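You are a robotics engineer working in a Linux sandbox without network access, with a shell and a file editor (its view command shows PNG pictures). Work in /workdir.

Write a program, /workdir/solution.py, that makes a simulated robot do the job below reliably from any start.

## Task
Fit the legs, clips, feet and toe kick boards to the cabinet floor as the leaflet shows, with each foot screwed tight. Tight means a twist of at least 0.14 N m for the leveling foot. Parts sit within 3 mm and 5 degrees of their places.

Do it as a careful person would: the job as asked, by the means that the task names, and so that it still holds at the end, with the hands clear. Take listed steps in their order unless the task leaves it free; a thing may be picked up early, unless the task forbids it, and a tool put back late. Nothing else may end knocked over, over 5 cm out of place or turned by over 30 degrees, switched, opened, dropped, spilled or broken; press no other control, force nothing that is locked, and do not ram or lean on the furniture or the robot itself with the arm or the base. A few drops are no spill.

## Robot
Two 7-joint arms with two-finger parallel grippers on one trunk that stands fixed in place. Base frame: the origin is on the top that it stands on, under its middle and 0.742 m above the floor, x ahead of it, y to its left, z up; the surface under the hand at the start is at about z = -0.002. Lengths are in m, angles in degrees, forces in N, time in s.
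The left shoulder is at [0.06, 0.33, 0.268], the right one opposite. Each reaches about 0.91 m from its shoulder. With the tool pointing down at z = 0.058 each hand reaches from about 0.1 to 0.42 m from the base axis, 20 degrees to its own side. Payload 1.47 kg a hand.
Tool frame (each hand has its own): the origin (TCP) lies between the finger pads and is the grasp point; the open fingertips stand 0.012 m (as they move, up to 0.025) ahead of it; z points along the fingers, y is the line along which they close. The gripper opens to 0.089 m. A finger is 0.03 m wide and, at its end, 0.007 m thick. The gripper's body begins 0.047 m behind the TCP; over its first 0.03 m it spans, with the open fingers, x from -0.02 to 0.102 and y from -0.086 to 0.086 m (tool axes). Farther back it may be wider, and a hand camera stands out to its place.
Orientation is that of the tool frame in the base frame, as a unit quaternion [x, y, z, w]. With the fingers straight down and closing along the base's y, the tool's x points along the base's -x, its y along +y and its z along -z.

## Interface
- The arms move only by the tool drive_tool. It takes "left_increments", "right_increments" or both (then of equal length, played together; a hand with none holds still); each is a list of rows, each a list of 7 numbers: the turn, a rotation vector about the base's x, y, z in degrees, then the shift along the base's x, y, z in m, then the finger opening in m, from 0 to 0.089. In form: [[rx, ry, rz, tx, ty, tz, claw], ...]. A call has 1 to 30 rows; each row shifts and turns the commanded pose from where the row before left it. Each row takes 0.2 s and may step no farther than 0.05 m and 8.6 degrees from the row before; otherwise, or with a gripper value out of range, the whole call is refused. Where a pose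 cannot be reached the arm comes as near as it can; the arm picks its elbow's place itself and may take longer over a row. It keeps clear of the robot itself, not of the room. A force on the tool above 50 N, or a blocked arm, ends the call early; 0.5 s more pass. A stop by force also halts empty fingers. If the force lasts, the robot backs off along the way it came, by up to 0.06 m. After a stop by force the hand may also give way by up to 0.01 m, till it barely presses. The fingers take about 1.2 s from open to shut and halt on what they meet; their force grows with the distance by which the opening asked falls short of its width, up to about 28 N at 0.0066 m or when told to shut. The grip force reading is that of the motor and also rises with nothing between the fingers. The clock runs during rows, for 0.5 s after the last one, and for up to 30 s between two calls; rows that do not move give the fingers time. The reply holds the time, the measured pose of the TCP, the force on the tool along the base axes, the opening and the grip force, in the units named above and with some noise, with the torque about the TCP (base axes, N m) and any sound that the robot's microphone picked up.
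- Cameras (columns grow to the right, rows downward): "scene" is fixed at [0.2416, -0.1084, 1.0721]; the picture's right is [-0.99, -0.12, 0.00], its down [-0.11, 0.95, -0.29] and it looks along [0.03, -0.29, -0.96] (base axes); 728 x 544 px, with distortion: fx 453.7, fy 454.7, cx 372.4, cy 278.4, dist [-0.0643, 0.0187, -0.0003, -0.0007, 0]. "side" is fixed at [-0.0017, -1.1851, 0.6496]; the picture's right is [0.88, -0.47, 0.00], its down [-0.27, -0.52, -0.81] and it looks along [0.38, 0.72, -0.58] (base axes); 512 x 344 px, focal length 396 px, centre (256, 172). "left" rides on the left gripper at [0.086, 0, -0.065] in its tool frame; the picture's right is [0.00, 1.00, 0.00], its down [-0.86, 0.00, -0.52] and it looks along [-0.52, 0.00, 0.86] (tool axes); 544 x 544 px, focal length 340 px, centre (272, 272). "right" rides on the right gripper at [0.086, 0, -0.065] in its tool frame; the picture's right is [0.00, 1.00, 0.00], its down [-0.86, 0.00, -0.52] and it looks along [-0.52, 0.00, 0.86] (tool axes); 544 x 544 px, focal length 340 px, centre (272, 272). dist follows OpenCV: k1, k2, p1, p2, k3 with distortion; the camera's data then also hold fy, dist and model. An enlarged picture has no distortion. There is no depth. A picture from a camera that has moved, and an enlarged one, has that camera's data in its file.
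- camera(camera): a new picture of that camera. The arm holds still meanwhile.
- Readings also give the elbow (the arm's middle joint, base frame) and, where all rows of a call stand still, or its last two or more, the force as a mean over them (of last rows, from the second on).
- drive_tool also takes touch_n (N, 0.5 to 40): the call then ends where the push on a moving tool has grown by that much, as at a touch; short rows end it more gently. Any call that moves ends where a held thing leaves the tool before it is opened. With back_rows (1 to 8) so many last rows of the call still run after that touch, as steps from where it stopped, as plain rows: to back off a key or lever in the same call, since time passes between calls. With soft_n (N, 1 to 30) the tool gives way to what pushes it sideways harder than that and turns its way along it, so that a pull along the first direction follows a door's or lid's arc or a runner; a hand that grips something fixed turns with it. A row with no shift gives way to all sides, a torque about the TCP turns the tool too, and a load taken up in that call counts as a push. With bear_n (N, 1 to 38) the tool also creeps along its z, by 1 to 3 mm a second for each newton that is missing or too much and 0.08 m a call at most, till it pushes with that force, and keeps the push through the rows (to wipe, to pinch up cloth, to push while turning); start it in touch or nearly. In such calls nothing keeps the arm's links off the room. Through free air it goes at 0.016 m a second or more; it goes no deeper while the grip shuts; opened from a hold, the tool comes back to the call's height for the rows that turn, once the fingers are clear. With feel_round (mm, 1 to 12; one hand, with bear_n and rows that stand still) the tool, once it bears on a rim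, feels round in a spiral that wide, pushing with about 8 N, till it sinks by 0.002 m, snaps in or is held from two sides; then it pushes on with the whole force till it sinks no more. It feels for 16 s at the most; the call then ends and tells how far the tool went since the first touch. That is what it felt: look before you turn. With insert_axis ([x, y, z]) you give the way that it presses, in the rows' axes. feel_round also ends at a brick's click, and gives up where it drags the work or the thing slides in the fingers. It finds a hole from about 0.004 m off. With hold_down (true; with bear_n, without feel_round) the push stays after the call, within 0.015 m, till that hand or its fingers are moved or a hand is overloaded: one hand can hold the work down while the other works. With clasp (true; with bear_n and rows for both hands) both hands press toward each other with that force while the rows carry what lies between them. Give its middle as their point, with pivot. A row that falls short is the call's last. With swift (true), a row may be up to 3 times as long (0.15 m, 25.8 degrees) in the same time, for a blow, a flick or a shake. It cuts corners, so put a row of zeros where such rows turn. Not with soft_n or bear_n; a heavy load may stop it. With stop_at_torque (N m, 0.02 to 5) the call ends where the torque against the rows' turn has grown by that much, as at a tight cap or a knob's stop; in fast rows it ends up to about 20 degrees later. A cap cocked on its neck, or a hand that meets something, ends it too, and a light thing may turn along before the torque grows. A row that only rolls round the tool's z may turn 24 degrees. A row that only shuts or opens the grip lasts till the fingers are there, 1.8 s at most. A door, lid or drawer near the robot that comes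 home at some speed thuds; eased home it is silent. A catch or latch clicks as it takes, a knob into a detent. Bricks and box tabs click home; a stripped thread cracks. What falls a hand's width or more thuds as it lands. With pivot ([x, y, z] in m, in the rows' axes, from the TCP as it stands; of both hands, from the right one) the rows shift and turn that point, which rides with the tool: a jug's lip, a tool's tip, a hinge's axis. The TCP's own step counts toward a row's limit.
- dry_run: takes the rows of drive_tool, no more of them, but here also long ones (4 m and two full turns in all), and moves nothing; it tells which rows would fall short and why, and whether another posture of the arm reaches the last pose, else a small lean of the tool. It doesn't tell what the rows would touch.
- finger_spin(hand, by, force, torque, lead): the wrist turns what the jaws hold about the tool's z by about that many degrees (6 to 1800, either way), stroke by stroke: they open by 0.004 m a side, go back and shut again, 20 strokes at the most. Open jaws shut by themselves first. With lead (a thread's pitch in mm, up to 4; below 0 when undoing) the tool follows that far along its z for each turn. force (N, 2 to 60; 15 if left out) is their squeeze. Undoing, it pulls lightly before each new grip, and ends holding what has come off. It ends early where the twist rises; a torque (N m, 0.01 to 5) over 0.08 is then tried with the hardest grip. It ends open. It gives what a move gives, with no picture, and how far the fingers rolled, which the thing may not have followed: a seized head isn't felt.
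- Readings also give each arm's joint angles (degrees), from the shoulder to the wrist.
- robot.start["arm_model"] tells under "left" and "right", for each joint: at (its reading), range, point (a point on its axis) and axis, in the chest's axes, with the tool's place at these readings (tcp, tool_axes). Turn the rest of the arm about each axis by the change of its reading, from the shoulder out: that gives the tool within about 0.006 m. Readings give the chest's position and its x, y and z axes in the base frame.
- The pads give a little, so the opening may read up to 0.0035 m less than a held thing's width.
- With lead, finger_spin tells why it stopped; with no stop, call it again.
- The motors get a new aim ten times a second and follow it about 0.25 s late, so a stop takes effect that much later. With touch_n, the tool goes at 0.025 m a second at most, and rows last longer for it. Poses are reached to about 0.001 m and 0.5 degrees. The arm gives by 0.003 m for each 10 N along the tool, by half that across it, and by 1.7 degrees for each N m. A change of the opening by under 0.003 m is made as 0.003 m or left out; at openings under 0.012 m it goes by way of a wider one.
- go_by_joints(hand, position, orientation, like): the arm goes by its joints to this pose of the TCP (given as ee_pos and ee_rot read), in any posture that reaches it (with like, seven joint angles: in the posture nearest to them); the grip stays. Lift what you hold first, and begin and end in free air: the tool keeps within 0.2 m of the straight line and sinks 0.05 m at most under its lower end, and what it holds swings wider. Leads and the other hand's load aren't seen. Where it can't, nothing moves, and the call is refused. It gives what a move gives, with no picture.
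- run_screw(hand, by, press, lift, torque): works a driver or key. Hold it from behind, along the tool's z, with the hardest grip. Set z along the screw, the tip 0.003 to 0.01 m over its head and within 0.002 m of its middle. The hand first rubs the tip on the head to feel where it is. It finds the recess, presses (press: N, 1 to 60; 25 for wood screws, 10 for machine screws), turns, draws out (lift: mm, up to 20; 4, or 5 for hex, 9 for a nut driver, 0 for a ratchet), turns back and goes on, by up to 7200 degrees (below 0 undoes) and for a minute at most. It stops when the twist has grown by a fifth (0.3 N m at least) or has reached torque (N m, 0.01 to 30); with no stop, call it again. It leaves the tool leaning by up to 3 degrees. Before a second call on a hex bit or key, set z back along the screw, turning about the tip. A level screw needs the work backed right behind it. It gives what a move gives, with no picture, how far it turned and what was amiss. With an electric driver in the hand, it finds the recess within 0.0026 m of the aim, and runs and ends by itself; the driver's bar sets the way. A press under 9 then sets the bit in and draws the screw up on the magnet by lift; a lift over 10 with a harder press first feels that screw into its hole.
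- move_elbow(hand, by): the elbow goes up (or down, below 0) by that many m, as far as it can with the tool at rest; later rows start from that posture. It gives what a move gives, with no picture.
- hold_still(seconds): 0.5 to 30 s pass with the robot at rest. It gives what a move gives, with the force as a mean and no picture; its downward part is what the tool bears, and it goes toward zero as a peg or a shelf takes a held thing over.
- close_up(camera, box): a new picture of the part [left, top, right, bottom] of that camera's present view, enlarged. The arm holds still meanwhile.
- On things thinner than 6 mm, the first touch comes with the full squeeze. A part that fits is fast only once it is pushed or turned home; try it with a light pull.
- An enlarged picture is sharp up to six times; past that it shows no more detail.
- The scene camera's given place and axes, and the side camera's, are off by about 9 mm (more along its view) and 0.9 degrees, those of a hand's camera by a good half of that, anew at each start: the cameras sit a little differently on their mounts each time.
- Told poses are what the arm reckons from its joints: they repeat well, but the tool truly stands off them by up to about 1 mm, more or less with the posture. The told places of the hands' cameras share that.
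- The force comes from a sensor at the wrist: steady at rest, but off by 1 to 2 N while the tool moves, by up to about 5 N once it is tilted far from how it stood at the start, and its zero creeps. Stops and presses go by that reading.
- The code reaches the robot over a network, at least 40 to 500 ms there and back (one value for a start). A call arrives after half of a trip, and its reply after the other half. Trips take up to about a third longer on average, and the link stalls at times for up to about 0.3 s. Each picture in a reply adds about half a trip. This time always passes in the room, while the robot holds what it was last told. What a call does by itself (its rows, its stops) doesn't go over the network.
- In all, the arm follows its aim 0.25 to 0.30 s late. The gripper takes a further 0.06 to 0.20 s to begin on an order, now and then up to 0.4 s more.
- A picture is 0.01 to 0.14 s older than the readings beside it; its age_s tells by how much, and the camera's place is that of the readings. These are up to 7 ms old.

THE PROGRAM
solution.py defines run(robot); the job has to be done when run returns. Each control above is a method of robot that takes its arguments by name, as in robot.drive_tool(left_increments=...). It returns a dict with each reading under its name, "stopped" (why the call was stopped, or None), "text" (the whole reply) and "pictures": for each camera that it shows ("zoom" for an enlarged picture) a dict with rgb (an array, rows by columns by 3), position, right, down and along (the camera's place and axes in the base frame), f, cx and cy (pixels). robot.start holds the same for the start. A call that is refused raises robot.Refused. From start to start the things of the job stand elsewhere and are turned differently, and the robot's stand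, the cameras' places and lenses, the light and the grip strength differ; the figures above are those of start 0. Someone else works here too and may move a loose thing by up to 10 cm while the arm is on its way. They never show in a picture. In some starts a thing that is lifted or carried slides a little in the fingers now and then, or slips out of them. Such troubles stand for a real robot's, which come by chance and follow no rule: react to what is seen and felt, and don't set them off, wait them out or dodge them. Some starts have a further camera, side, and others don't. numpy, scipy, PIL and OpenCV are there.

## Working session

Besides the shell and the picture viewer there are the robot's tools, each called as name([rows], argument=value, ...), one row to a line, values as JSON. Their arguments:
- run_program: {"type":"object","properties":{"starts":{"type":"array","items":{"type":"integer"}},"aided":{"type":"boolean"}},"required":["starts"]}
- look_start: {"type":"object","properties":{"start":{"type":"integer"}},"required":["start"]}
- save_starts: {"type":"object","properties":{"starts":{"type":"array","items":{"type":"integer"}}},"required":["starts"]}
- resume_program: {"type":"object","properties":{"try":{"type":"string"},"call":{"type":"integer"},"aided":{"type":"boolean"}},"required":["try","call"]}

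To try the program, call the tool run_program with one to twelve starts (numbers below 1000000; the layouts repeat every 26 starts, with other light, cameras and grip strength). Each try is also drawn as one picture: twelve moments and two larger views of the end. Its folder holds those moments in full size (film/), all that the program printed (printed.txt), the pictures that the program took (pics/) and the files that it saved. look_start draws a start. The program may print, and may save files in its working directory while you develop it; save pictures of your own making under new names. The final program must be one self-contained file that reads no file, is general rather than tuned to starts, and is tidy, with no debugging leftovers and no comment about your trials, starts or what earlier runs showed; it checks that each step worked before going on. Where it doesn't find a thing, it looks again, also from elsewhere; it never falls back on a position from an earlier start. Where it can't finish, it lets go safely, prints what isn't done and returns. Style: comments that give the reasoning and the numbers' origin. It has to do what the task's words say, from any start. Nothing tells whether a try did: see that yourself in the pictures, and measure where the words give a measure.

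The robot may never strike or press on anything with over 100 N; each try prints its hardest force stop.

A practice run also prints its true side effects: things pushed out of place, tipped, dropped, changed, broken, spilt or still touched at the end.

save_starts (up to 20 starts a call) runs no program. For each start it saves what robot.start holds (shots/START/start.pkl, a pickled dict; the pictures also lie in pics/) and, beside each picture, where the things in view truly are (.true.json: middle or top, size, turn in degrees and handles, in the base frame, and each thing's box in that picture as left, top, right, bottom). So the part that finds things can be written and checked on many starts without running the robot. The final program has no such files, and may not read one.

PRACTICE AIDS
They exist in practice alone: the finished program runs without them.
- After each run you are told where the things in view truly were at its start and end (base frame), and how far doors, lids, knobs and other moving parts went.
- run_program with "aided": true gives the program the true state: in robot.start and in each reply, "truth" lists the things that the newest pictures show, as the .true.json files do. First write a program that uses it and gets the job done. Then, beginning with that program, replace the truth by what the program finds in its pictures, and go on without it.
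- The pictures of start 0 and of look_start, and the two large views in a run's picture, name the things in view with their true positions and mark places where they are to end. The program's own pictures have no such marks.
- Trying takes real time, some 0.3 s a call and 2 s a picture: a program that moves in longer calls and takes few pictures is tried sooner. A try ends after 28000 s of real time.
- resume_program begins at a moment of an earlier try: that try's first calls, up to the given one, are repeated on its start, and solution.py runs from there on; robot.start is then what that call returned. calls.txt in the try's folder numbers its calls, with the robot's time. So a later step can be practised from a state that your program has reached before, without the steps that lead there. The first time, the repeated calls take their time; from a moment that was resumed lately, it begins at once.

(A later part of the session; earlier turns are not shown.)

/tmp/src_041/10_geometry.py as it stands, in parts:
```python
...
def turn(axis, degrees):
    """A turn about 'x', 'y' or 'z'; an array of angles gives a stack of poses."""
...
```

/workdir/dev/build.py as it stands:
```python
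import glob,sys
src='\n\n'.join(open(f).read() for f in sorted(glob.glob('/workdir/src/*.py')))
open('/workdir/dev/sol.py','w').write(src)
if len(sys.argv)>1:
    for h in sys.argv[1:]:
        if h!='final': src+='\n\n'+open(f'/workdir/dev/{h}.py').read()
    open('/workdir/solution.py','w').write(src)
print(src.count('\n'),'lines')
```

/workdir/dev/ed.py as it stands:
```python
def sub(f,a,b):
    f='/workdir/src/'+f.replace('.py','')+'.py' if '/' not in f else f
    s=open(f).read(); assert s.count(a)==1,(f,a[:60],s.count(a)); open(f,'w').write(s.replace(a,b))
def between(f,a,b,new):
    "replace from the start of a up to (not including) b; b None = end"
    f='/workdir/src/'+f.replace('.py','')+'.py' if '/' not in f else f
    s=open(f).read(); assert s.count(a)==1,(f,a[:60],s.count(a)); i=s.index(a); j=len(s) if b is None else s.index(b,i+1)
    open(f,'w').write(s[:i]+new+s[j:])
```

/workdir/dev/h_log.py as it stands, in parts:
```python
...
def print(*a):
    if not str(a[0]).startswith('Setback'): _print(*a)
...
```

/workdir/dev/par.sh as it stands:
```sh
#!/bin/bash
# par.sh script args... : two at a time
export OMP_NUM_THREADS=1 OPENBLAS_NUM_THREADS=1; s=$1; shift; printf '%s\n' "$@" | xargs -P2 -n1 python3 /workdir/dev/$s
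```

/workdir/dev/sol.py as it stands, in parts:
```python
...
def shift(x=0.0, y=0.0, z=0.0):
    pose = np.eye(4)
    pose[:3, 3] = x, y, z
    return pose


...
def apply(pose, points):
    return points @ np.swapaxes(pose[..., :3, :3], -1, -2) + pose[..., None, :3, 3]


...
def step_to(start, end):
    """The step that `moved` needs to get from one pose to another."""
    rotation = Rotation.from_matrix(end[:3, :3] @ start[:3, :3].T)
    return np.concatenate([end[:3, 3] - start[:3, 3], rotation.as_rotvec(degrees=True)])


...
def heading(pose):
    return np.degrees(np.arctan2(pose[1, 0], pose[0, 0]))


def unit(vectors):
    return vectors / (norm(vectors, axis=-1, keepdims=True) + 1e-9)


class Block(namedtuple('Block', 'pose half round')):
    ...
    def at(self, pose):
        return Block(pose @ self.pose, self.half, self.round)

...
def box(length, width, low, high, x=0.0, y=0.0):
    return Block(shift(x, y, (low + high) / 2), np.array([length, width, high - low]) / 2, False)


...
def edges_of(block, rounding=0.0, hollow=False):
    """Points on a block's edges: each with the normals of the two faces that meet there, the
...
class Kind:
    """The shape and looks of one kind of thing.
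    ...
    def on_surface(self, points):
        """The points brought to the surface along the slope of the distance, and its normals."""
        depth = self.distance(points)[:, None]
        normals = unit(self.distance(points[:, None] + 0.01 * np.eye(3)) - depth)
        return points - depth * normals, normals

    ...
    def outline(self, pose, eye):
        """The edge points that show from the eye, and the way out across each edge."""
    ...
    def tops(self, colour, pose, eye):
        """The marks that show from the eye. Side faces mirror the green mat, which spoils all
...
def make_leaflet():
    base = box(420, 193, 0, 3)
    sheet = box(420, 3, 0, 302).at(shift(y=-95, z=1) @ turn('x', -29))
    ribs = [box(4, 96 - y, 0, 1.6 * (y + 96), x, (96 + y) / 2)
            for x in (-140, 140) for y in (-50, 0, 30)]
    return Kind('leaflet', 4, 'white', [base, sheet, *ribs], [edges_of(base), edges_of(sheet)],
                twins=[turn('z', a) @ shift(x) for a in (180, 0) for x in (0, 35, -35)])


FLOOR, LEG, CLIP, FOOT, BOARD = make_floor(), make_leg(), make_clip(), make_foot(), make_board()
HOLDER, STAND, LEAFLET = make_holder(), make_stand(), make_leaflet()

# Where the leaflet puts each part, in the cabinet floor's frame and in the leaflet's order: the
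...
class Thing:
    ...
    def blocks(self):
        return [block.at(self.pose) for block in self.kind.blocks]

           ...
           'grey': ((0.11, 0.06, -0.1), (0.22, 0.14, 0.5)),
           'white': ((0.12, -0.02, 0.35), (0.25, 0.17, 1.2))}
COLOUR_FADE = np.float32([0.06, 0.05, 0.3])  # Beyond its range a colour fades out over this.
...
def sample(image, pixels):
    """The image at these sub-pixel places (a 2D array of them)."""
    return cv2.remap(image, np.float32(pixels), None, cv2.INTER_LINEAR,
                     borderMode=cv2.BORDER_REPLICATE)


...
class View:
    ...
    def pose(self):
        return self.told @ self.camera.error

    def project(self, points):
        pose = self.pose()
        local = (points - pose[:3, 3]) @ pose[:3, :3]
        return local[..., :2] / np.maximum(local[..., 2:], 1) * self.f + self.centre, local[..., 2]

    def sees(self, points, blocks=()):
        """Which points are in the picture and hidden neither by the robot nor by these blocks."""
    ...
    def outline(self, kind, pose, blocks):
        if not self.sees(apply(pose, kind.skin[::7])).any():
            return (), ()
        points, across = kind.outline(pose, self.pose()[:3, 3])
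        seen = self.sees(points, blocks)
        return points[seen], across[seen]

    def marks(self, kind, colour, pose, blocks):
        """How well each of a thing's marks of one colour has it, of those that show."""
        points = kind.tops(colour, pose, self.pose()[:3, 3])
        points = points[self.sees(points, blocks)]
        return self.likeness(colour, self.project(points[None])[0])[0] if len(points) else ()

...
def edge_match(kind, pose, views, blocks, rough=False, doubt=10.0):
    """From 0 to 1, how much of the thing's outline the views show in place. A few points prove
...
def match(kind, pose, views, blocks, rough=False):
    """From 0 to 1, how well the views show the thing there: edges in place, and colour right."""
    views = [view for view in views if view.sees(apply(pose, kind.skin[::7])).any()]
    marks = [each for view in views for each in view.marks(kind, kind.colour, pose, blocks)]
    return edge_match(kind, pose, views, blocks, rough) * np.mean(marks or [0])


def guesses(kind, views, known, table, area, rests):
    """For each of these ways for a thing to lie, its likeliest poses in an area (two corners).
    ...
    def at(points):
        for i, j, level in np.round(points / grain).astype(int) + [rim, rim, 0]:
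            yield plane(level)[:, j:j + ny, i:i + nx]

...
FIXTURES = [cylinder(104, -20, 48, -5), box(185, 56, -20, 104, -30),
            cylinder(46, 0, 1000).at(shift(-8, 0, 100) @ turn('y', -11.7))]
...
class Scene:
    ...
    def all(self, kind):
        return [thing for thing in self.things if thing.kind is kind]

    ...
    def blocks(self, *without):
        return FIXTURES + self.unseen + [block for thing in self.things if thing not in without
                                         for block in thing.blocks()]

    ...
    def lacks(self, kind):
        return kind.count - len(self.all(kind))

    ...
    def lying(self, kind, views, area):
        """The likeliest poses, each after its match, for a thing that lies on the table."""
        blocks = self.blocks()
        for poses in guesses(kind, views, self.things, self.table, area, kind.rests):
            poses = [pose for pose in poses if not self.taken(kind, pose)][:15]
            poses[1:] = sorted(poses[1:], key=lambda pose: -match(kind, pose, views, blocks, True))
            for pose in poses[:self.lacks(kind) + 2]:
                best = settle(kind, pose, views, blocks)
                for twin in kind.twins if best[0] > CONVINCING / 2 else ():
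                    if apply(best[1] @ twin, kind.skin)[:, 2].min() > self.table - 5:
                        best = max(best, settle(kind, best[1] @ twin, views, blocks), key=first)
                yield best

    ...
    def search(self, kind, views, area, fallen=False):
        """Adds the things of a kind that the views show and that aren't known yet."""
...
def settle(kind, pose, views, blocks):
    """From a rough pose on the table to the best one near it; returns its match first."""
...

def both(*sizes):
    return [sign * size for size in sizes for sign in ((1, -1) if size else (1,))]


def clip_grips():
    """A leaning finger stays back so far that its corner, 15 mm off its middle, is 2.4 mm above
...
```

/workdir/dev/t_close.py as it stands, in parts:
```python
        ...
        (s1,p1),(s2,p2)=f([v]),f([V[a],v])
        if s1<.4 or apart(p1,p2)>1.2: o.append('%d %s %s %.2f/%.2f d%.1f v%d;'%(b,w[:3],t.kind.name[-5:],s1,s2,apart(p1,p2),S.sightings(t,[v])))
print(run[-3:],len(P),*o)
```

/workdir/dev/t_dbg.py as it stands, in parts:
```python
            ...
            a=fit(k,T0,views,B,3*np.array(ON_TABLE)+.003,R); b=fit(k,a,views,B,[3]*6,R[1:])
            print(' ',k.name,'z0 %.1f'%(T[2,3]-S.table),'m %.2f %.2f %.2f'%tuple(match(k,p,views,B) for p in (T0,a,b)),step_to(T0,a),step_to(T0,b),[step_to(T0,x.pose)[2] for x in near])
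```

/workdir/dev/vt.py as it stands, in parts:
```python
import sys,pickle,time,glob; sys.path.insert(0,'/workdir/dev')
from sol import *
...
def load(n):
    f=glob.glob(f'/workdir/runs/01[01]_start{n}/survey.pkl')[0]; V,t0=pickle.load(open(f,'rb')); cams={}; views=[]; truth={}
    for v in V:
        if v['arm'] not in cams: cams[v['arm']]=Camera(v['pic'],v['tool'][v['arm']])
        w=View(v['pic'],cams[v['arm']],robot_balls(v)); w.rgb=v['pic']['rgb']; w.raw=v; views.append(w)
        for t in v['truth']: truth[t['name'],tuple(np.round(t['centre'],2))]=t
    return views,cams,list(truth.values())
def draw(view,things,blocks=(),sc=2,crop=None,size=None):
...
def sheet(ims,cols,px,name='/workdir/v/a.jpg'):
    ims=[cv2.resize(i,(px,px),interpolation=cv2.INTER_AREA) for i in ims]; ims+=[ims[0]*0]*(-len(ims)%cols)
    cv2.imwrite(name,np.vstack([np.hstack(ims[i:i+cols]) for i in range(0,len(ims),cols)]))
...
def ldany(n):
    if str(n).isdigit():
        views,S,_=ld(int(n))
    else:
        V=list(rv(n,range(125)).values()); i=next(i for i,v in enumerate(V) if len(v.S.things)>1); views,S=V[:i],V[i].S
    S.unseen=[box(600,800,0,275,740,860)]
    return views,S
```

```bash
cd /workdir && cat > /tmp/t3.py <<'EOF'
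import sys; sys.path.insert(0,'/workdir/dev')
from vt import *
views,S=ldany('046_start281'); S.unseen=[]
L=S.all(LEAFLET); t=min(L,key=lambda t:abs(t.pose[1,3]+85)); S.things=[S.floor]; B=S.blocks()
for dx in range(-120,41,12):
    p=t.pose@shift(dx); s,q=settle(LEAFLET,p,views,B); print(dx,p[:2,3].round(),'%.2f'%match(LEAFLET,p,views,B,True),'->',q[:2,3].round(),'%.2f %.2f'%(s,edge_match(LEAFLET,q,views,B)))
print([ (p[:2,3].round().tolist(),round(heading(p))) for p in next(guesses(LEAFLET,views,S.things,S.table,((400,-1100),(800,900)),LEAFLET.rests))[:15]])
print([(round(s,2),p[:2,3].round().tolist(),round(heading(p))) for s,p in S.lying(LEAFLET,views,((400,-1100),(800,900)))])
EOF
python3 /tmp/t3.py
```

```text
-120 [ 564. -205.] 0.33 -> [ 564. -209.] 0.26 0.42
-108 [ 564. -193.] 0.30 -> [ 564. -196.] 0.20 0.30
-96 [ 565. -181.] 0.30 -> [ 565. -169.] 0.50 0.70
-84 [ 565. -169.] 0.57 -> [ 565. -169.] 0.50 0.70
-72 [ 566. -157.] 0.43 -> [ 565. -169.] 0.50 0.70
-60 [ 566. -145.] 0.35 -> [ 566. -150.] 0.25 0.37
-48 [ 567. -133.] 0.34 -> [ 567. -129.] 0.26 0.39
-36 [ 567. -121.] 0.32 -> [ 567. -121.] 0.23 0.34
-24 [ 568. -109.] 0.32 -> [ 568. -109.] 0.24 0.35
-12 [568. -97.] 0.36 -> [569. -90.] 0.27 0.37
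0 [569. -85.] 0.46 -> [569. -85.] 0.37 0.51
12 [569. -73.] 0.42 -> [569. -78.] 0.33 0.46
24 [570. -61.] 0.40 -> [570. -66.] 0.31 0.41
36 [570. -49.] 0.36 -> [571. -53.] 0.26 0.35
[([583.0, 290.0], -94), ([560.0, -176.0], -91), ([545.0, -627.0], -94), ([568.0, -77.0], -91), ([591.0, 343.0], -94), ([507.0, 511.0], 78), ([553.0, -420.0], -91), ([553.0, -466.0], -91), ([576.0, 76.0], -94), ([499.0, 465.0], 78), ([591.0, 450.0], -91), ([553.0, -535.0], -91), ([583.0, 504.0], -88), ([583.0, 183.0], -91), ([568.0, -16.0], -91)]
[(np.float64(0.56), [587.0, 291.0], -92), (np.float64(0.45), [545.0, -629.0], -92), (np.float64(0.36), [589.0, 350.0], -92), (np.float64(0.33), [595.0, 502.0], -92), (np.float64(0.37), [568.0, -86.0], -92), (np.float64(0.27), [580.0, 153.0], -93)]
```

```bash
cd /workdir && cat > /tmp/e.py <<'EOF'
from ed import *
sub('30_parts','''    return Kind('leaflet', 4, 'white', [base, sheet, *ribs], [edges_of(base), edges_of(sheet)],
                twins=[turn('z', a) @ shift(x) for a in (180, 0) for x in (0, 35, -35)])''','''    # Ribs and print look like its ends, so it is tried all along its length, in steps a fit spans.
    twins = [turn('z', a) @ shift(x) for a in (180, 0) for x in both(0, 28, 56, 84, 112)]
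    return Kind('leaflet', 4, 'white', [base, sheet, *ribs], [edges_of(base), edges_of(sheet)],
                twins=twins)''')
sub('70_grips','''def both(*sizes):
    return [sign * size for size in sizes for sign in ((1, -1) if size else (1,))]


''','')
EOF
PYTHONPATH=dev python3 /tmp/e.py; cat src/00_head.py; sed -n 1,60p src/10_geometry.py
```

```text
"""Fits legs, clips, feet and toe kick boards to the cabinet floor.

Lengths are in mm and angles in degrees; only the calls to the robot are in metres.
A pose is a 4 x 4 matrix.
"""
import contextlib
import functools
import itertools
from collections import namedtuple
from operator import itemgetter

import cv2
import numpy as np
from numpy.linalg import det, inv, norm
from scipy.ndimage import distance_transform_edt
from scipy.sparse.csgraph import dijkstra
from scipy.spatial.transform import Rotation

first = itemgetter(0)


class Setback(Exception):
    """A step did not work; the message says what was seen or felt."""


class Refusal(Setback):
    """A move could not be made, and no harm was done."""
# ---------------------------------------------------------------- geometry

def shift(x=0.0, y=0.0, z=0.0):
    pose = np.eye(4)
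    pose[:3, 3] = x, y, z
    return pose


def turn(axis, degrees):
    """A turn about 'x', 'y' or 'z'; an array of angles gives a stack of poses."""
    angle = np.radians(degrees)
    i, j = {'x': (1, 2), 'y': (2, 0), 'z': (0, 1)}[axis]
    pose = np.zeros(np.shape(angle) + (4, 4)) + np.eye(4)
    pose[..., i, i] = pose[..., j, j] = np.cos(angle)
    pose[..., j, i] = np.sin(angle)
    pose[..., i, j] = -np.sin(angle)
    return pose


def down(yaw, lean=0.0):
    """The tool pointing down with its camera toward `yaw`, then leant about its closing axis."""
    return turn('z', yaw) @ turn('x', 180) @ turn('y', lean)


def apply(pose, points):
    return points @ np.swapaxes(pose[..., :3, :3], -1, -2) + pose[..., None, :3, 3]


def moved(pose, step):
    """The pose after a step: a shift, then a rotation vector about its origin, in base axes."""
    after = pose.copy()
    after[:3, 3] += step[:3]
    after[:3, :3] = Rotation.from_rotvec(step[3:], degrees=True).as_matrix() @ pose[:3, :3]
    return after


def step_to(start, end):
    """The step that `moved` needs to get from one pose to another."""
    rotation = Rotation.from_matrix(end[:3, :3] @ start[:3, :3].T)
    return np.concatenate([end[:3, 3] - start[:3, 3], rotation.as_rotvec(degrees=True)])


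def apart(a, b):
    return norm(a[:3, 3] - b[:3, 3])


def heading(pose):
    return np.degrees(np.arctan2(pose[1, 0], pose[0, 0]))


def unit(vectors):
    return vectors / (norm(vectors, axis=-1, keepdims=True) + 1e-9)


class Block(namedtuple('Block', 'pose half round')):
    """A box with these half sizes or, if round, the cylinder along z that fills it."""

    def at(self, pose):
        return Block(pose @ self.pose, self.half, self.round)
```

```bash
cd /workdir && cat > /tmp/e.py <<'EOF'
from ed import *
sub('10_geometry','''class Block(''','''def both(*sizes):
    """Each size with either sign, and zero once."""
    return [sign * size for size in sizes for sign in ((1, -1) if size else (1,))]


class Block(''')
EOF
PYTHONPATH=dev python3 /tmp/e.py; python3 dev/build.py; cat > dev/t_leaf.py <<'EOF'
import sys; sys.path.insert(0,'/workdir/dev')
from vt import *
run=sys.argv[1]; views,S=ldany(run); S.unseen=[]
old=S.all(LEAFLET); S.things=[S.floor]; t0=time.time(); S.search(LEAFLET,views,((400,-1100),(800,900))); new=S.all(LEAFLET)
f=lambda L,O:' '.join('%d,%d,%d(%.2f)'%(*t.pose[1::-1,3],heading(t.pose),match(LEAFLET,t.pose,views,FIXTURES)) for t in sorted(L,key=lambda t:t.pose[1,3]) if not any(norm(step_to(t.pose,o.pose))<8 for o in O))
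print(int(run[9:])%26,run[9:],'%.0fs'%(time.time()-t0),f(old,new),'->',f(new,old))
EOF
dev/par.sh t_leaf.py $(cd runs; ls -d 04[456]*) | sort -n
```

```text
2281 lines
0 260 20s 484,577,91(0.30) -> 430,581,-88(0.47) 937,580,-86(0.38)
0 286 16s  -> 
1 261 19s 929,486,-82(0.29) -> 1062,469,96(0.36)
1 287 18s  -> 
2 262 22s  -> 
2 288 21s 560,543,-84(0.51) -> 560,543,95(0.41)
3 263 22s  -> 1055,483,72(0.38)
4 264 27s  -> 
5 265 17s  -> 
6 266 20s  -> 
7 267 19s  -> 
8 268 22s  -> 
9 269 15s 704,586,90(0.32) -> 704,587,-89(0.41)
10 270 28s 433,631,-95(0.35) -> 439,637,-95(0.37)
11 271 20s  -> 
12 272 22s  -> 
13 273 22s  -> 
14 274 35s  -> 
15 275 23s 755,667,85(0.21) -> 842,673,85(0.32)
16 276 21s -279,549,-92(0.38) 658,612,-93(0.56) -> -279,551,87(0.40) 658,614,85(0.49)
17 277 16s  -> 
18 278 19s 683,533,94(0.36) -> 683,533,-85(0.43)
19 279 28s 385,573,-95(0.25) -> 348,572,84(0.37)
20 280 22s -316,555,-90(0.25) 151,562,89(0.26) -> 
21 229 22s 714,618,-91(0.27) -> 854,622,87(0.32)
21 281 17s -84,568,87(0.37) -> -168,565,87(0.50)
22 282 20s  -> 
23 283 29s 369,622,-96(0.40) -> 329,688,84(0.23)
24 284 15s 325,619,-95(0.46) -> 326,619,84(0.41)
25 285 26s 454,604,-94(0.30) 892,675,68(0.20) -> 459,607,85(0.40)
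```

```bash
cd /workdir && cat > /tmp/t3.py <<'EOF'
import sys; sys.path.insert(0,'/workdir/dev')
from vt import *
ims=[]
for run,y in ('045_start276',-279),('046_start280',-316):
    views,S=ldany(run); t=min(S.all(LEAFLET),key=lambda t:abs(t.pose[1,3]-y))
    for p in t.pose,settle(LEAFLET,t.pose@turn('z',180),views,FIXTURES)[1]:
        V=[v for v in views if v.sees(apply(p,LEAFLET.skin[::7])).any()]
        print(run,len(views),len(V),'match %.2f edge %.2f'%(match(LEAFLET,p,views,FIXTURES),edge_match(LEAFLET,p,V,FIXTURES)))
    V=sorted(views,key=lambda v:-len(v.outline(LEAFLET,t.pose,FIXTURES)[0]))[:3]
    ims+=[draw(v,S.all(LEAFLET),sc=1) for v in V]
    for v in V:
        P=LEAFLET.tops('white',t.pose,v.pose()[:3,3]); P=P[v.sees(P)]; print(len(P),np.percentile(sample(v.tone,v.project(P[None])[0])[0],[20,50,80],axis=0).T.ravel())
sheet(ims,3,500)
EOF
python3 /tmp/t3.py
```

```text
045_start276 23 19 match 0.38 edge 0.58
045_start276 23 20 match 0.40 edge 0.54
64 [ 0.19  0.19  0.23 -0.02  0.02  0.03  0.08  0.6   0.76]
41 [ 0.21  0.21  0.22  0.    0.02  0.03 -0.06  0.62  0.84]
43 [ 0.19  0.19  0.2  -0.    0.02  0.03  0.33  0.59  0.74]
046_start280 23 18 match 0.25 edge 0.60
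046_start280 23 18 match 0.24 edge 0.52
70 [ 0.2   0.2   0.24 -0.05 -0.02 -0.   -0.29  0.19  0.33]
51 [ 0.19  0.21  0.23 -0.03 -0.01  0.   -0.53  0.06  0.24]
53 [ 0.19  0.21  0.23 -0.04 -0.01 -0.   -0.34  0.05  0.25]
```

View /workdir/v/a.jpg

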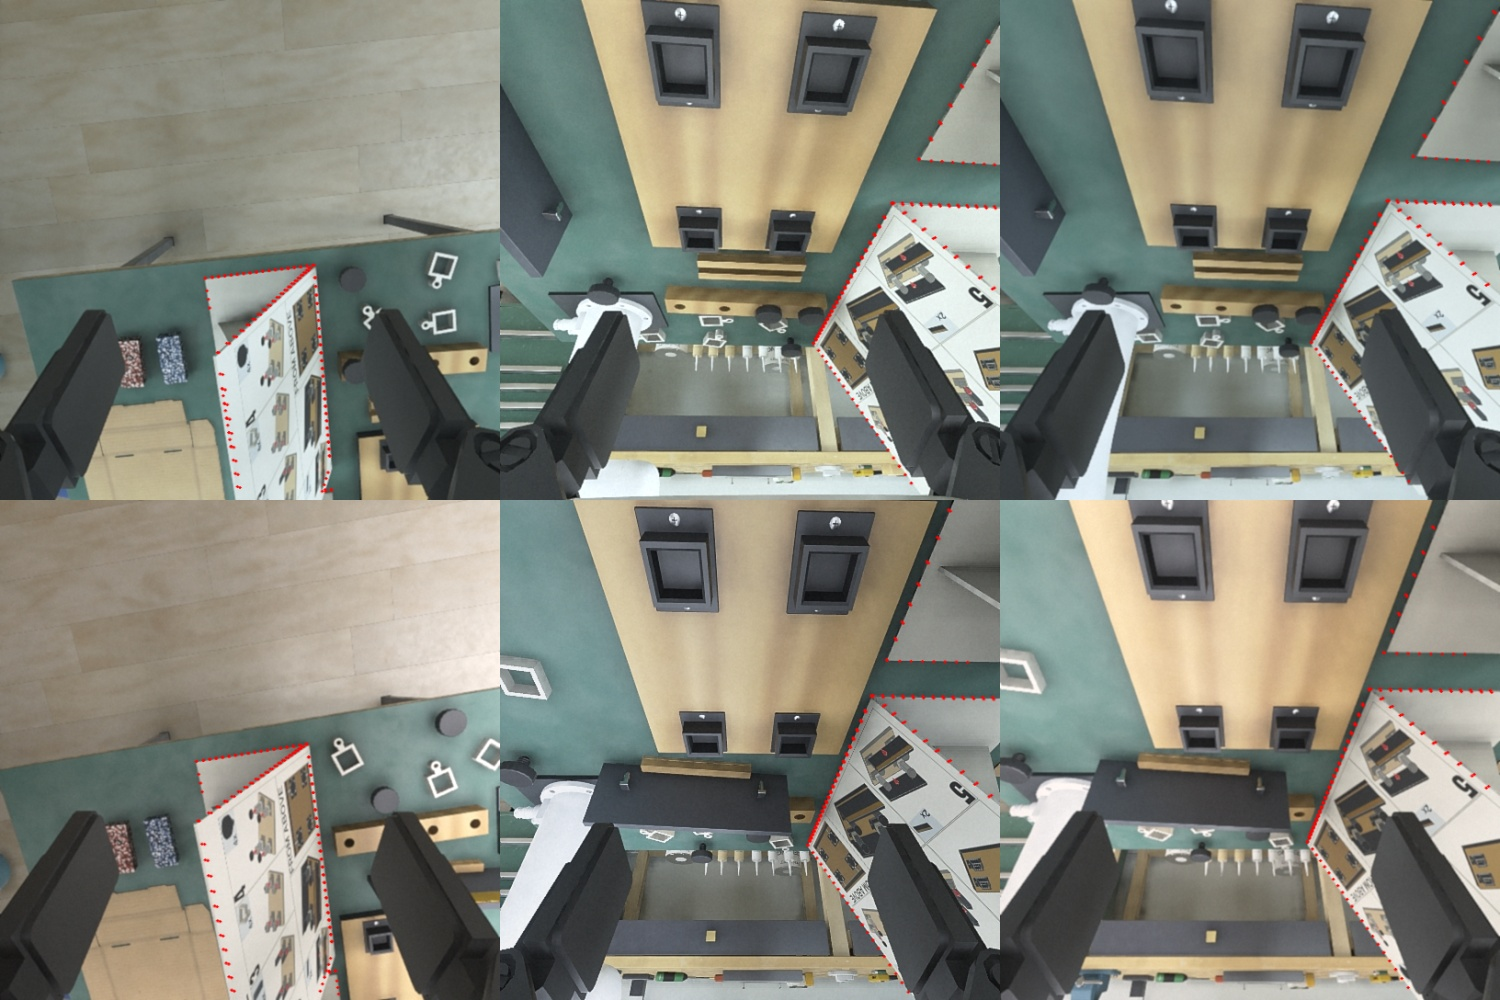

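```bash
cd /workdir && cat > /tmp/t3.py <<'EOF'
import sys; sys.path.insert(0,'/workdir/dev')
from vt import *
D=[]
for run in '045_start276','046_start280','046_start288','046_start282':
    views,S=ldany(run); D+=[(t,views) for t in sorted(S.all(LEAFLET),key=lambda t:t.pose[1,3])[:2]]
xs=np.linspace(-200,200,21)
for t,views in D:
    G={}
    for y in np.arange(36,76,2.):
        for z in np.arange(250,282,2.):
            P=apply(t.pose,np.c_[xs,xs*0+y,xs*0+z]); s=0
            for v in views:
                q=P[v.sees(P)]
                if len(q)>3:
                    a=unit(np.cross(t.pose[:3,0],v.pose()[:3,3]-q)); px=v.project(q)[1][:,None]/v.f
                    c=norm(sample(v.image,v.project((q+a*px*1.5)[None])[0])-sample(v.image,v.project((q-a*px*1.5)[None])[0]),axis=2)[0]; s+=(c**2/(c**2+400)).sum()
            G[y,z]=s
    print(t.pose[:2,3].round(),round(heading(t.pose)),[(int(k[0]),int(k[1]),int(G[k])) for k in sorted(G,key=G.get)[::-1][:4]])
EOF
python3 /tmp/t3.py; python3 - <<'EOF'
import json,glob
for f in glob.glob('/workdir/shots/10[45]/pics/*scene*.true.json')+glob.glob('/workdir/shots/10[45]/*scene*.true.json'):
    j=json.load(open(f)); j=j if isinstance(j,list) else j.get('things',j)
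    print([t for t in j if 'leaflet' in t['name']])
EOF
```

```text
[ 550. -280.] -93 [(60, 254, 26), (60, 256, 26), (58, 260, 26), (58, 258, 26)]
[580. 199.] 86 [(56, 256, 30), (56, 264, 29), (54, 254, 28), (56, 260, 28)]
[ 556. -316.] -91 [(60, 256, 26), (62, 250, 26), (58, 260, 25), (62, 252, 24)]
[562. 151.] 89 [(56, 250, 33), (56, 252, 32), (56, 254, 30), (56, 264, 30)]
[ 626. -356.] -85 [(68, 250, 15), (66, 254, 15), (64, 256, 15), (66, 252, 15)]
[584. 102.] 95 [(56, 258, 31), (56, 260, 31), (56, 256, 30), (56, 262, 30)]
[ 630. -367.] -85 [(36, 252, 12), (70, 250, 10), (70, 252, 10), (68, 254, 10)]
[583.  97.] 95 [(54, 250, 31), (54, 252, 31), (56, 260, 29), (56, 258, 29)]
[{'name': 'leaflet', 'centre': [0.588, -0.132, 0.129], 'size': [0.42, 0.193, 0.265], 'yaw': 91.0, 'tilt': 0, 'foot_top_z': [-0.004, 0.261], 'box': [160, 267, 284, 492]}]
[{'name': 'leaflet', 'centre': [0.583, -0.062, 0.126], 'size': [0.42, 0.193, 0.265], 'yaw': 96.0, 'tilt': 0, 'foot_top_z': [-0.006, 0.259], 'box': [113, 328, 254, 563]}]
```

```bash
cd /workdir && cat > /tmp/e.py <<'EOF'
from ed import *
sub('30_parts',"sheet = box(420, 3, 0, 302).at(shift(y=-95, z=1) @ turn('x', -29))","sheet = box(420, 2, 0, 304).at(shift(y=-95.5, z=1) @ turn('x', -30))")
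sub('30_parts','''    twins = [turn('z', a) @ shift(x) for a in (180, 0) for x in both(0, 28, 56, 84, 112)]
    return Kind('leaflet', 4, 'white', [base, sheet, *ribs], [edges_of(base), edges_of(sheet)],
                twins=twins)''','''    along = [shift(x) for x in both(28, 56, 84, 112)]
    return Kind('leaflet', 4, 'paper', [base, sheet, *ribs], [edges_of(base), edges_of(sheet)],
                twins=[turn('z', 180), *along, turn('z', 180)])''')
sub('40_vision',"""           'white': ((0.12, -0.02, 0.35), (0.25, 0.17, 1.2))}""","""           'white': ((0.12, -0.02, 0.35), (0.25, 0.17, 1.2)),
           'paper': ((0.12, -0.06, -0.3), (0.25, 0.17, 1.2))}""")
EOF
PYTHONPATH=dev python3 /tmp/e.py; grep -n "LEAFLET" src/*; python3 dev/build.py; sed -i "s/^print.*/print(int(run[9:])%26,run[9:],'%.0fs'%(time.time()-t0),f(new,[]),'  WAS',f(old,new))/" dev/t_leaf.py; dev/par.sh t_leaf.py $(cd runs; ls -d 04[456]*) | sort -n
```

```text
src/30_parts.py:202:HOLDER, STAND, LEAFLET = make_holder(), make_stand(), make_leaflet()
src/40_vision.py:140:            if kind.colour not in thing.kind.marks and thing.kind is not LEAFLET:
src/45_scene.py:132:            stays = thing.kind in (FLOOR, LEAFLET) or (thing.kind is CLIP and thing.home)
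src/60_looking.py:72:        row = sorted(leaflet.pose[1::-1, 3].tolist() for leaflet in self.scene.all(LEAFLET))
src/60_looking.py:179:        scene.search(LEAFLET, views, ((400, -1100), (800, 900)))
2282 lines
0 260 17s -846,640,-178(0.30) -490,603,-86(0.52) -31,588,91(0.62) 431,580,-88(0.54)   WAS 484,577,91(0.32)
0 286 22s -590,604,-86(0.46) -132,589,91(0.54) 329,584,-88(0.48)   WAS 
1 261 18s -409,631,-82(0.52) 36,572,96(0.57) 495,522,-83(0.51)   WAS 929,486,-82(0.34)
1 287 14s -508,643,-82(0.48) -62,584,96(0.62) 396,535,-83(0.60) 866,497,97(0.35)   WAS 
2 262 21s -356,629,-84(0.42) 102,584,95(0.63) 561,544,-84(0.58)   WAS 
2 288 19s -356,629,-84(0.46) 102,584,95(0.69) 560,543,-84(0.65)   WAS 
3 263 18s -478,632,-84(0.59) 1,589,92(0.76) 460,568,-87(0.59)   WAS 
4 264 18s -639,563,-90(0.54) -186,577,86(0.61) 272,611,-93(0.48) 750,645,-93(0.31)   WAS 741,645,87(0.25)
5 265 22s -953,582,-178(0.25) -626,612,-88(0.49) -136,584,92(0.65) 323,568,-88(0.47)   WAS 
6 266 15s -955,736,-66(0.30) -574,630,-84(0.56) -115,588,95(0.59) 345,550,-84(0.52)   WAS 
7 267 17s -340,613,-84(0.51) 122,560,96(0.72) 809,567,69(0.34)   WAS 579,506,-83(0.65)
8 268 20s -421,620,-81(0.44) 31,567,96(0.59) 488,518,96(0.52)   WAS 488,517,-83(0.50)
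9 269 16s -207,608,-84(0.43) 243,591,91(0.66) 704,587,-89(0.52)   WAS 704,586,90(0.42)
10 270 28s -476,552,-95(0.54) -24,588,84(0.56) 439,637,-95(0.45) 726,461,85(0.46)   WAS 433,631,-95(0.39)
11 271 15s -277,613,-82(0.45) 195,567,95(0.67) 654,527,-85(0.58)   WAS 
12 272 14s -589,622,-83(0.48) -105,568,95(0.60) 349,529,-84(0.51) 824,501,95(0.44)   WAS 
13 273 16s -455,627,-83(0.47) 25,575,96(0.67) 483,525,-83(0.52)   WAS 
14 274 27s -281,610,-83(0.40) 163,574,92(0.69) 510,676,1(0.36)   WAS 623,556,-87(0.59)
15 275 10s -591,560,86(0.47) -171,583,86(0.60) 285,620,-94(0.60) 574,443,-92(0.35)   WAS -624,558,-93(0.51) 755,667,85(0.25)
16 276 15s -279,551,-92(0.49) 198,580,86(0.70) 945,432,-93(0.35) 1033,653,-93(0.34)   WAS 658,612,-93(0.60)
17 277 14s -582,585,-85(0.51) -106,560,93(0.67) 353,534,-86(0.61) 822,523,93(0.49)   WAS 
18 278 15s -229,624,-82(0.38) 224,571,95(0.68) 682,534,-85(0.50)   WAS 683,533,94(0.43)
19 279 20s -519,490,-93(0.49) -73,527,84(0.57) 389,576,-95(0.51)   WAS 
20 280 17s -316,557,-90(0.43) 150,562,89(0.69) 611,570,89(0.46)   WAS 
21 229 21s -627,545,-92(0.54) -167,565,87(0.59) 294,582,-92(0.42) 749,619,-92(0.40)   WAS 714,618,-91(0.32)
21 281 19s -629,544,-92(0.54) -168,565,87(0.67) 291,586,-92(0.61) 573,399,-90(0.37)   WAS -84,568,87(0.49)
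22 282 16s -367,635,-84(0.42) 97,583,94(0.62) 556,548,-85(0.59)   WAS 
23 283 20s -558,523,-97(0.53) -88,569,83(0.67) 369,622,-96(0.53) 662,455,-95(0.38)   WAS 
24 284 15s -581,541,-94(0.52) -130,570,84(0.69) 326,619,-95(0.64) 919,765,-105(0.37)   WAS 
25 285 21s -816,491,175(0.29) -473,538,-90(0.54) -3,564,84(0.65) 458,607,-94(0.47)   WAS 892,675,68(0.23)
```

```bash
cd /workdir && cat > /tmp/e.py <<'EOF'
from ed import *
sub('40_vision',"'paper': ((0.12, -0.06, -0.3), (0.25, 0.17, 1.2))}","'paper': ((0.12, -0.02, 0.1), (0.23, 0.17, 1.2))}")
sub('45_scene',"""            for pose in poses[:self.lacks(kind) + 2]:""","""            for pose in poses if kind is LEAFLET else poses[:self.lacks(kind) + 2]:""")
EOF
PYTHONPATH=dev python3 /tmp/e.py; python3 dev/build.py; (dev/par.sh t_leaf.py $(cd runs; ls -d 04[456]*) | sort -n) > /tmp/leaf.txt; cat /tmp/leaf.txt
```

```text
2282 lines
0 260 27s -490,603,-86(0.42) -31,588,91(0.59) 431,580,-88(0.51) 795,583,-89(0.40)   WAS 484,577,91(0.30)
0 286 23s -590,604,-86(0.38) -132,589,91(0.45) 329,584,-88(0.46)   WAS 
1 261 20s -409,631,-82(0.43) 37,573,96(0.52) 495,522,-83(0.49) 1031,524,81(0.37)   WAS 929,486,-82(0.31)
1 287 15s -508,643,-82(0.39) -62,584,96(0.57) 396,535,-83(0.59) 1000,615,-103(0.38)   WAS 866,497,97(0.33)
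2 262 35s -356,629,-84(0.36) 102,584,95(0.59) 561,544,-84(0.56)   WAS 
2 288 26s -356,629,-84(0.38) 102,584,95(0.64) 560,543,-84(0.62) 1058,656,-95(0.39)   WAS 
3 263 34s -478,632,-84(0.50) 1,589,92(0.72) 460,568,-87(0.58) 1038,478,-107(0.37)   WAS 
4 264 36s -639,563,-90(0.43) -186,577,86(0.58) 272,611,-93(0.45) 750,645,-93(0.29)   WAS 741,645,87(0.23)
5 265 23s -627,612,-88(0.40) -136,584,92(0.58) 323,568,-88(0.44)   WAS 
6 266 33s -574,630,-84(0.48) -115,588,95(0.53) 345,550,-84(0.50)   WAS 
7 267 21s -340,613,-84(0.43) 122,560,96(0.65) 580,506,-83(0.63)   WAS 
8 268 28s -421,620,-81(0.38) 31,567,96(0.48) 488,518,-83(0.47)   WAS 
9 269 19s -207,608,-84(0.37) 243,591,91(0.59) 704,587,-89(0.48)   WAS 704,586,90(0.39)
10 270 44s -476,552,-95(0.43) -24,589,84(0.53) 439,637,-95(0.40) 726,461,84(0.38)   WAS 433,631,-95(0.35)
11 271 21s -277,613,-82(0.36) 195,567,95(0.64) 654,527,-85(0.55)   WAS 
12 272 33s -589,622,-83(0.41) -105,568,95(0.55) 349,529,-84(0.49) 824,501,95(0.43)   WAS 
13 273 35s -455,627,-83(0.40) 25,575,96(0.57) 483,525,-83(0.50)   WAS 
14 274 34s -281,610,-83(0.35) 163,574,92(0.61) 591,557,92(0.37)   WAS 623,556,-87(0.53)
15 275 30s -591,560,86(0.41) -171,583,86(0.52) 285,620,-94(0.57) 771,668,-94(0.37)   WAS -624,558,-93(0.43) 755,667,85(0.22)
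16 276 30s -279,551,87(0.42) 198,580,86(0.65) 532,720,-5(0.35) 922,639,-96(0.32)   WAS -279,549,-92(0.39) 658,612,-93(0.56)
17 277 26s -582,585,-85(0.44) -106,560,93(0.59) 353,534,-86(0.58) 822,523,93(0.47)   WAS 
18 278 21s -229,624,-82(0.32) 224,571,95(0.64) 682,534,-85(0.47)   WAS 683,533,94(0.42)
19 279 31s -519,490,-93(0.41) -73,527,84(0.43) 388,576,-95(0.47)   WAS 
20 280 28s -316,557,-90(0.36) 150,562,89(0.52) 612,570,89(0.38)   WAS 
21 229 24s -627,545,-92(0.45) -167,565,87(0.55) 294,582,-92(0.40) 906,652,73(0.34)   WAS 714,618,-91(0.31)
21 281 27s -629,544,-92(0.44) -168,565,87(0.61) 291,586,-92(0.59) 772,621,-92(0.32)   WAS -84,568,87(0.44)
22 282 26s -367,635,-84(0.34) 97,583,94(0.58) 556,548,-85(0.55)   WAS 
23 283 31s -558,523,-97(0.45) -88,569,83(0.56) 369,622,-96(0.50)   WAS 
24 284 26s -581,541,-94(0.45) -130,570,84(0.61) 326,619,-95(0.61) 999,791,-104(0.30)   WAS 
25 285 25s -473,538,-90(0.45) -3,564,84(0.61) 459,607,-94(0.44) 1147,779,67(0.43)   WAS 892,675,68(0.22)
```

```bash
cd /workdir && cat > /tmp/t3.py <<'EOF'
import sys; sys.path.insert(0,'/workdir/dev')
from vt import *
run=sys.argv[1]; views,S=ldany(run); out=[]
sheetp=shift(y=-95.5, z=1) @ turn('x', -30)
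margin=apply(sheetp,np.array([(x,-2,s) for x in(-204,204) for s in range(60,300,40)]+[(x,-2,297) for x in range(-160,161,40)],float))
base=np.array([(x,y,4) for x in (-195,-100,0,100,195) for y in (80,30)],float)
old=LEAFLET.marks['paper']; new=LEAFLET.on_surface(np.vstack([margin,base]))
for t in sorted(S.all(LEAFLET),key=lambda t:t.pose[1,3])[:3]:
    P=[settle(LEAFLET,t.pose@turn('z',a),views,FIXTURES)[1] for a in (0,180)]; o='%d:'%heading(t.pose)
    o+=' e %.2f/%.2f'%tuple(edge_match(LEAFLET,p,views,FIXTURES) for p in P)
    for m in old,new:
        LEAFLET.marks['paper']=m; o+=' %.2f/%.2f'%tuple(match(LEAFLET,p,views,FIXTURES) for p in P)
    out.append(o)
print(run[9:],' | '.join(out))
EOF
cp /tmp/t3.py dev/t_tmp.py; dev/par.sh t_tmp.py 045_start27{4,5,6,8} 046_start2{79,80,82,86}
```

```text
275 -93: e 0.68/0.56 0.44/0.39 0.65/0.34 | 86: e 0.63/0.47 0.52/0.36 0.59/0.24 | -94: e 0.68/0.52 0.57/0.42 0.65/0.41
274 -84: e 0.55/0.42 0.35/0.30 0.51/0.30 | 92: e 0.73/0.51 0.61/0.39 0.70/0.28 | -87: e 0.64/0.53 0.53/0.46 0.63/0.42
278 -84: e 0.52/0.40 0.32/0.28 0.51/0.27 | 95: e 0.70/0.51 0.64/0.40 0.68/0.33 | 94: e 0.47/0.53 0.42/0.47 0.39/0.51
276 -92: e 0.61/0.54 0.41/0.42 0.56/0.37 | 86: e 0.73/0.56 0.65/0.41 0.69/0.35 | -93: e 0.64/0.53 0.56/0.51 0.63/0.52
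279 -93: e 0.69/0.61 0.41/0.36 0.68/0.34 | 84: e 0.62/0.48 0.43/0.31 0.50/0.25 | -95: e 0.59/0.49 0.47/0.40 0.56/0.37
280 -90: e 0.62/0.52 0.36/0.34 0.59/0.33 | 89: e 0.74/0.56 0.52/0.32 0.59/0.23 | 88: e 0.49/0.61 0.38/0.46 0.40/0.52
282 -84: e 0.52/0.46 0.34/0.31 0.50/0.36 | 94: e 0.65/0.44 0.58/0.35 0.60/0.26 | -85: e 0.66/0.55 0.55/0.46 0.60/0.47
286 -86: e 0.67/0.52 0.38/0.31 0.66/0.31 | 91: e 0.59/0.47 0.45/0.34 0.54/0.21 | -88: e 0.55/0.49 0.46/0.40 0.51/0.34
```

```bash
cd /workdir && cat > /tmp/e.py <<'EOF'
from ed import *
sub('45_scene',"""            for pose in poses if kind is LEAFLET else poses[:self.lacks(kind) + 2]:""","""            for pose in poses[:self.lacks(kind) + 2]:""")
between('30_parts','''    # Ribs and print look like''','''

FLOOR, LEG, CLIP''','''    # Only the base and the sheet's margin are sure to be free of print.
    margin = [(x, -2, z) for x in both(204) for z in range(60, 300, 40)]
    margin += [(x, -2, 297) for x in range(-160, 161, 40)]
    blank = [*itertools.product(both(0, 100, 195), (30, 80), [4]), *apply(sheet.pose, margin)]
    # Ribs and print look like its ends, so it is tried all along its length, in steps a fit spans.
    twins = [turn('z', a) @ shift(x) for x in both(0, 28, 56, 84, 112, 0) for a in (0, 180)]
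    return Kind('leaflet', 4, 'paper', [base, sheet, *ribs], [edges_of(base), edges_of(sheet)],
                marks={'paper': blank}, twins=twins)
''')
EOF
PYTHONPATH=dev python3 /tmp/e.py; python3 dev/build.py; (dev/par.sh t_leaf.py $(cd runs; ls -d 04[456]*) | sort -n) > /tmp/leaf.txt; cat /tmp/leaf.txt
```

```text
2286 lines
0 260 27s -490,603,-86(0.34) -31,588,91(0.65) 431,580,-88(0.49) 1121,512,-105(0.38)   WAS 484,577,91(0.27)
0 286 25s -590,604,-86(0.43) -132,589,91(0.54) 329,584,-88(0.50)   WAS 
1 261 26s -409,631,-82(0.44) 37,573,96(0.61) 495,522,-83(0.54)   WAS 929,486,-82(0.36)
1 287 28s -508,643,-82(0.46) -62,584,96(0.64) 396,535,-83(0.60)   WAS 866,497,97(0.31)
2 262 31s -356,629,-84(0.39) 102,584,95(0.64) 561,544,-84(0.66)   WAS 
2 288 24s -356,629,-84(0.43) 102,584,95(0.70) 560,543,-84(0.70)   WAS 
3 263 22s -478,632,-84(0.55) 1,589,92(0.77) 460,568,-87(0.62)   WAS 
4 264 28s -639,563,-90(0.55) -186,577,86(0.62) 272,611,-93(0.49) 560,422,-91(0.33)   WAS 741,645,87(0.22)
5 265 18s -626,612,-88(0.39) -136,584,92(0.69) 323,568,-88(0.50)   WAS 
6 266 21s -574,630,-84(0.59) -115,588,95(0.61) 345,550,-84(0.52)   WAS 
7 267 22s -340,613,-84(0.46) 122,560,96(0.72) 490,787,6(0.32) 909,536,69(0.32)   WAS 579,506,-83(0.70)
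8 268 39s -421,620,-81(0.47) 31,567,96(0.59) 488,518,-83(0.52)   WAS 
9 269 19s -207,608,-84(0.39) 243,591,91(0.64) 704,587,-89(0.51) 1177,598,-90(0.36)   WAS 704,586,90(0.43)
10 270 43s -476,552,-95(0.47) -24,588,84(0.57) 544,641,-93(0.41) 726,461,84(0.33)   WAS 433,631,-95(0.41)
11 271 21s -277,613,-82(0.37) 195,567,95(0.70) 654,527,-85(0.60)   WAS 
12 272 23s -589,622,-83(0.39) -105,568,95(0.62) 349,529,-84(0.36)   WAS 822,497,95(0.35)
13 273 37s -455,627,-83(0.43) 25,575,96(0.62) 483,525,-83(0.49)   WAS 
14 274 31s -281,610,-83(0.37) 163,574,92(0.70) 624,556,-87(0.62)   WAS 
15 275 37s -624,558,86(0.35) -171,583,86(0.59) 285,620,-94(0.54) 597,444,-93(0.34)   WAS -624,558,-93(0.31) 755,667,85(0.25)
16 276 25s -279,551,87(0.35) 198,580,86(0.69) 618,611,-94(0.40)   WAS -279,549,-92(0.46) 658,612,-93(0.62)
17 277 33s -582,585,-85(0.39) -106,560,93(0.69) 353,534,-86(0.43) 824,522,93(0.51)   WAS 
18 278 33s -229,624,-82(0.43) 224,571,95(0.68) 745,529,-85(0.41)   WAS 683,533,94(0.38)
19 279 40s -519,490,-93(0.66) -73,527,84(0.51) 388,576,-95(0.56) 677,414,81(0.30)   WAS 
20 280 26s -316,557,-90(0.38) 150,562,89(0.58) 666,573,-92(0.36)   WAS 611,570,88(0.40)
21 229 29s -627,545,-92(0.37) -167,565,87(0.62) 294,582,-92(0.42) 810,623,-90(0.60)   WAS 714,618,-91(0.31)
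21 281 21s -629,544,-92(0.48) -168,565,87(0.69) 254,695,87(0.26) 832,662,68(0.46)   WAS -84,568,87(0.47) 291,586,-92(0.44)
22 282 24s -367,635,-84(0.39) 97,583,94(0.60) 556,548,-85(0.61)   WAS 
23 283 28s -558,523,-97(0.55) -88,569,83(0.65) 369,622,-96(0.45) 662,455,84(0.34)   WAS 
24 284 22s -581,541,-94(0.50) -130,570,84(0.70) 326,619,-95(0.69) 827,686,-95(0.56)   WAS 
25 285 32s -473,538,-90(0.48) -3,564,84(0.66) 458,607,-94(0.44) 747,429,85(0.31)   WAS 892,675,68(0.17)
```

```bash
cd /workdir && cat > /tmp/e.py <<'EOF'
from ed import *
sub('30_parts',"""    base = box(420, 193, 0, 3)
    sheet = box(420, 2, 0, 304).at(shift(y=-95.5, z=1) @ turn('x', -30))""","""    slope = shift(y=-95.5, z=1) @ turn('x', -30)
    base, sheet = box(420, 193, 0, 3), box(420, 2, 0, 304).at(slope)""")
sub('30_parts',"apply(sheet.pose, margin)","apply(slope, margin)")
EOF
PYTHONPATH=dev python3 /tmp/e.py; python3 dev/build.py; (dev/par.sh t_leaf.py $(cd runs; ls -d 04[456]*) | sort -n) > /tmp/leaf.txt; cat /tmp/leaf.txt
```

```text
2286 lines
0 260 29s -490,603,-86(0.65) -31,588,91(0.65) 431,580,-88(0.57)   WAS 484,577,91(0.30)
0 286 24s -590,604,-86(0.66) -132,589,91(0.54) 329,584,-88(0.51)   WAS 
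1 261 26s -409,631,-82(0.66) 37,573,96(0.59) 495,522,-83(0.56) 1068,433,-102(0.39)   WAS 929,486,-82(0.30)
1 287 19s -508,643,-82(0.64) -62,584,96(0.64) 396,535,-83(0.66) 866,497,96(0.32)   WAS 
2 262 27s -356,629,-84(0.53) 102,584,95(0.64) 561,544,-84(0.67)   WAS 
2 288 24s -356,629,-84(0.56) 102,584,95(0.71) 560,543,-84(0.70)   WAS 
3 263 20s -478,632,-84(0.73) 1,589,92(0.77) 460,568,-87(0.64) 1004,578,83(0.35)   WAS 
4 264 27s -639,563,-90(0.65) -186,577,86(0.63) 272,611,-93(0.53)   WAS 741,645,87(0.22)
5 265 20s -626,612,-88(0.63) -136,584,92(0.69) 323,568,-88(0.54)   WAS 
6 266 24s -574,630,-84(0.72) -115,588,95(0.62) 345,550,-84(0.58)   WAS 
7 267 22s -340,613,-84(0.65) 122,560,96(0.72) 487,762,6(0.29) 893,531,70(0.35)   WAS 579,506,-83(0.71)
8 268 25s -421,620,-81(0.61) 31,567,96(0.59) 488,518,-83(0.54)   WAS 
9 269 20s -207,608,-84(0.60) 243,591,91(0.64) 704,587,-89(0.51)   WAS 704,586,90(0.43)
10 270 34s -476,552,-95(0.64) -24,588,84(0.58) 439,637,-95(0.46)   WAS 433,631,-95(0.39)
11 271 18s -277,613,-82(0.51) 195,567,95(0.70) 654,527,-85(0.60)   WAS 
12 272 20s -589,622,-83(0.64) -105,568,95(0.63) 349,529,-84(0.57) 824,501,95(0.46)   WAS 
13 273 23s -455,627,-83(0.57) 25,575,96(0.65) 483,525,-83(0.56)   WAS 
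14 274 34s -281,610,-83(0.51) 163,574,92(0.70) 624,556,-87(0.63)   WAS 
15 275 26s -624,558,-93(0.65) -171,583,86(0.59) 285,620,-94(0.65)   WAS 755,667,85(0.25)
16 276 32s -279,551,-92(0.56) 198,580,86(0.69) 658,613,-93(0.63) 1032,653,-93(0.32)   WAS 
17 277 24s -582,585,-85(0.70) -106,560,93(0.69) 353,534,-86(0.67) 824,522,93(0.51)   WAS 
18 278 21s -229,624,-82(0.51) 224,571,95(0.68) 683,534,-85(0.51)   WAS 683,533,94(0.40)
19 279 24s -519,490,-93(0.68) -73,527,84(0.50) 388,576,-95(0.56)   WAS 
20 280 25s -316,557,-90(0.59) 150,562,89(0.59) 611,570,-91(0.52)   WAS 611,570,88(0.40)
21 229 28s -627,545,-92(0.65) -167,565,87(0.61) 294,582,-92(0.43)   WAS 714,618,-91(0.30)
21 281 20s -629,544,-92(0.69) -168,565,87(0.69) 291,586,-92(0.69) 732,626,65(0.35)   WAS -84,568,87(0.47)
22 282 21s -367,635,-84(0.51) 97,583,94(0.61) 556,548,-85(0.60)   WAS 
23 283 25s -558,523,-97(0.71) -88,569,83(0.66) 369,622,-96(0.54) 836,699,-100(0.34)   WAS 
24 284 25s -581,541,-94(0.67) -130,570,84(0.72) 326,619,-95(0.70) 920,762,73(0.40)   WAS 
25 285 31s -473,538,-90(0.68) -3,564,84(0.66) 459,607,-94(0.52)   WAS 892,675,68(0.21)
```

```bash
cd /workdir && cat > /tmp/t3.py <<'EOF'
import sys; sys.path.insert(0,'/workdir/dev')
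from vt import *
views,S=ldany('044_start267'); S.unseen=[]; S.things=[S.floor]; B=S.blocks()
for p in next(guesses(LEAFLET,views,S.things,S.table,((400,-1100),(800,900)),LEAFLET.rests))[:15]: print(p[1::-1,3].round().tolist(),round(heading(p)),'%.2f %.2f'%(match(LEAFLET,p,views,B,True),match(LEAFLET,p@turn('z',180),views,B,True)))
EOF
python3 /tmp/t3.py
```

```text
[122.0, 560.0] 97 0.81 0.32
[-344.0, 614.0] -85 0.77 0.48
[840.0, 476.0] 84 0.33 0.33
[885.0, 560.0] 78 0.23 0.34
[198.0, 553.0] 97 0.36 0.30
[840.0, 522.0] 66 0.35 0.21
[824.0, 560.0] 72 0.31 0.18
[779.0, 545.0] 72 0.24 0.19
[786.0, 499.0] 81 0.20 0.20
[702.0, 568.0] 75 0.28 0.30
[695.0, 515.0] 69 0.29 0.26
[801.0, 599.0] 75 0.18 0.19
[53.0, 568.0] 97 0.41 0.25
[626.0, 492.0] 72 0.19 0.11
[740.0, 484.0] 78 0.29 0.33
```

```bash
cd /workdir && cat > /tmp/t3.py <<'EOF'
import sys; sys.path.insert(0,'/workdir/dev')
from vt import *
views,S=ldany('044_start267'); S.unseen=[]; L=S.all(LEAFLET); S.things=[S.floor]; B=S.blocks()
for i,p in enumerate(next(guesses(LEAFLET,views,S.things,S.table,((400,-1100),(800,900)),LEAFLET.rests))):
    if norm(p[1::-1,3]-[579,506])<80: print(i,p[1::-1,3].round().tolist(),round(heading(p)),'%.2f %.2f'%(match(LEAFLET,p,views,B,True),match(LEAFLET,p@turn('z',180),views,B,True)))
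EOF
python3 /tmp/t3.py
```

```text
13 [626.0, 492.0] 72 0.19 0.11
16 [641.0, 553.0] 75 0.28 0.27
22 [580.0, 537.0] 75 0.23 0.28
24 [542.0, 530.0] 78 0.24 0.29
```

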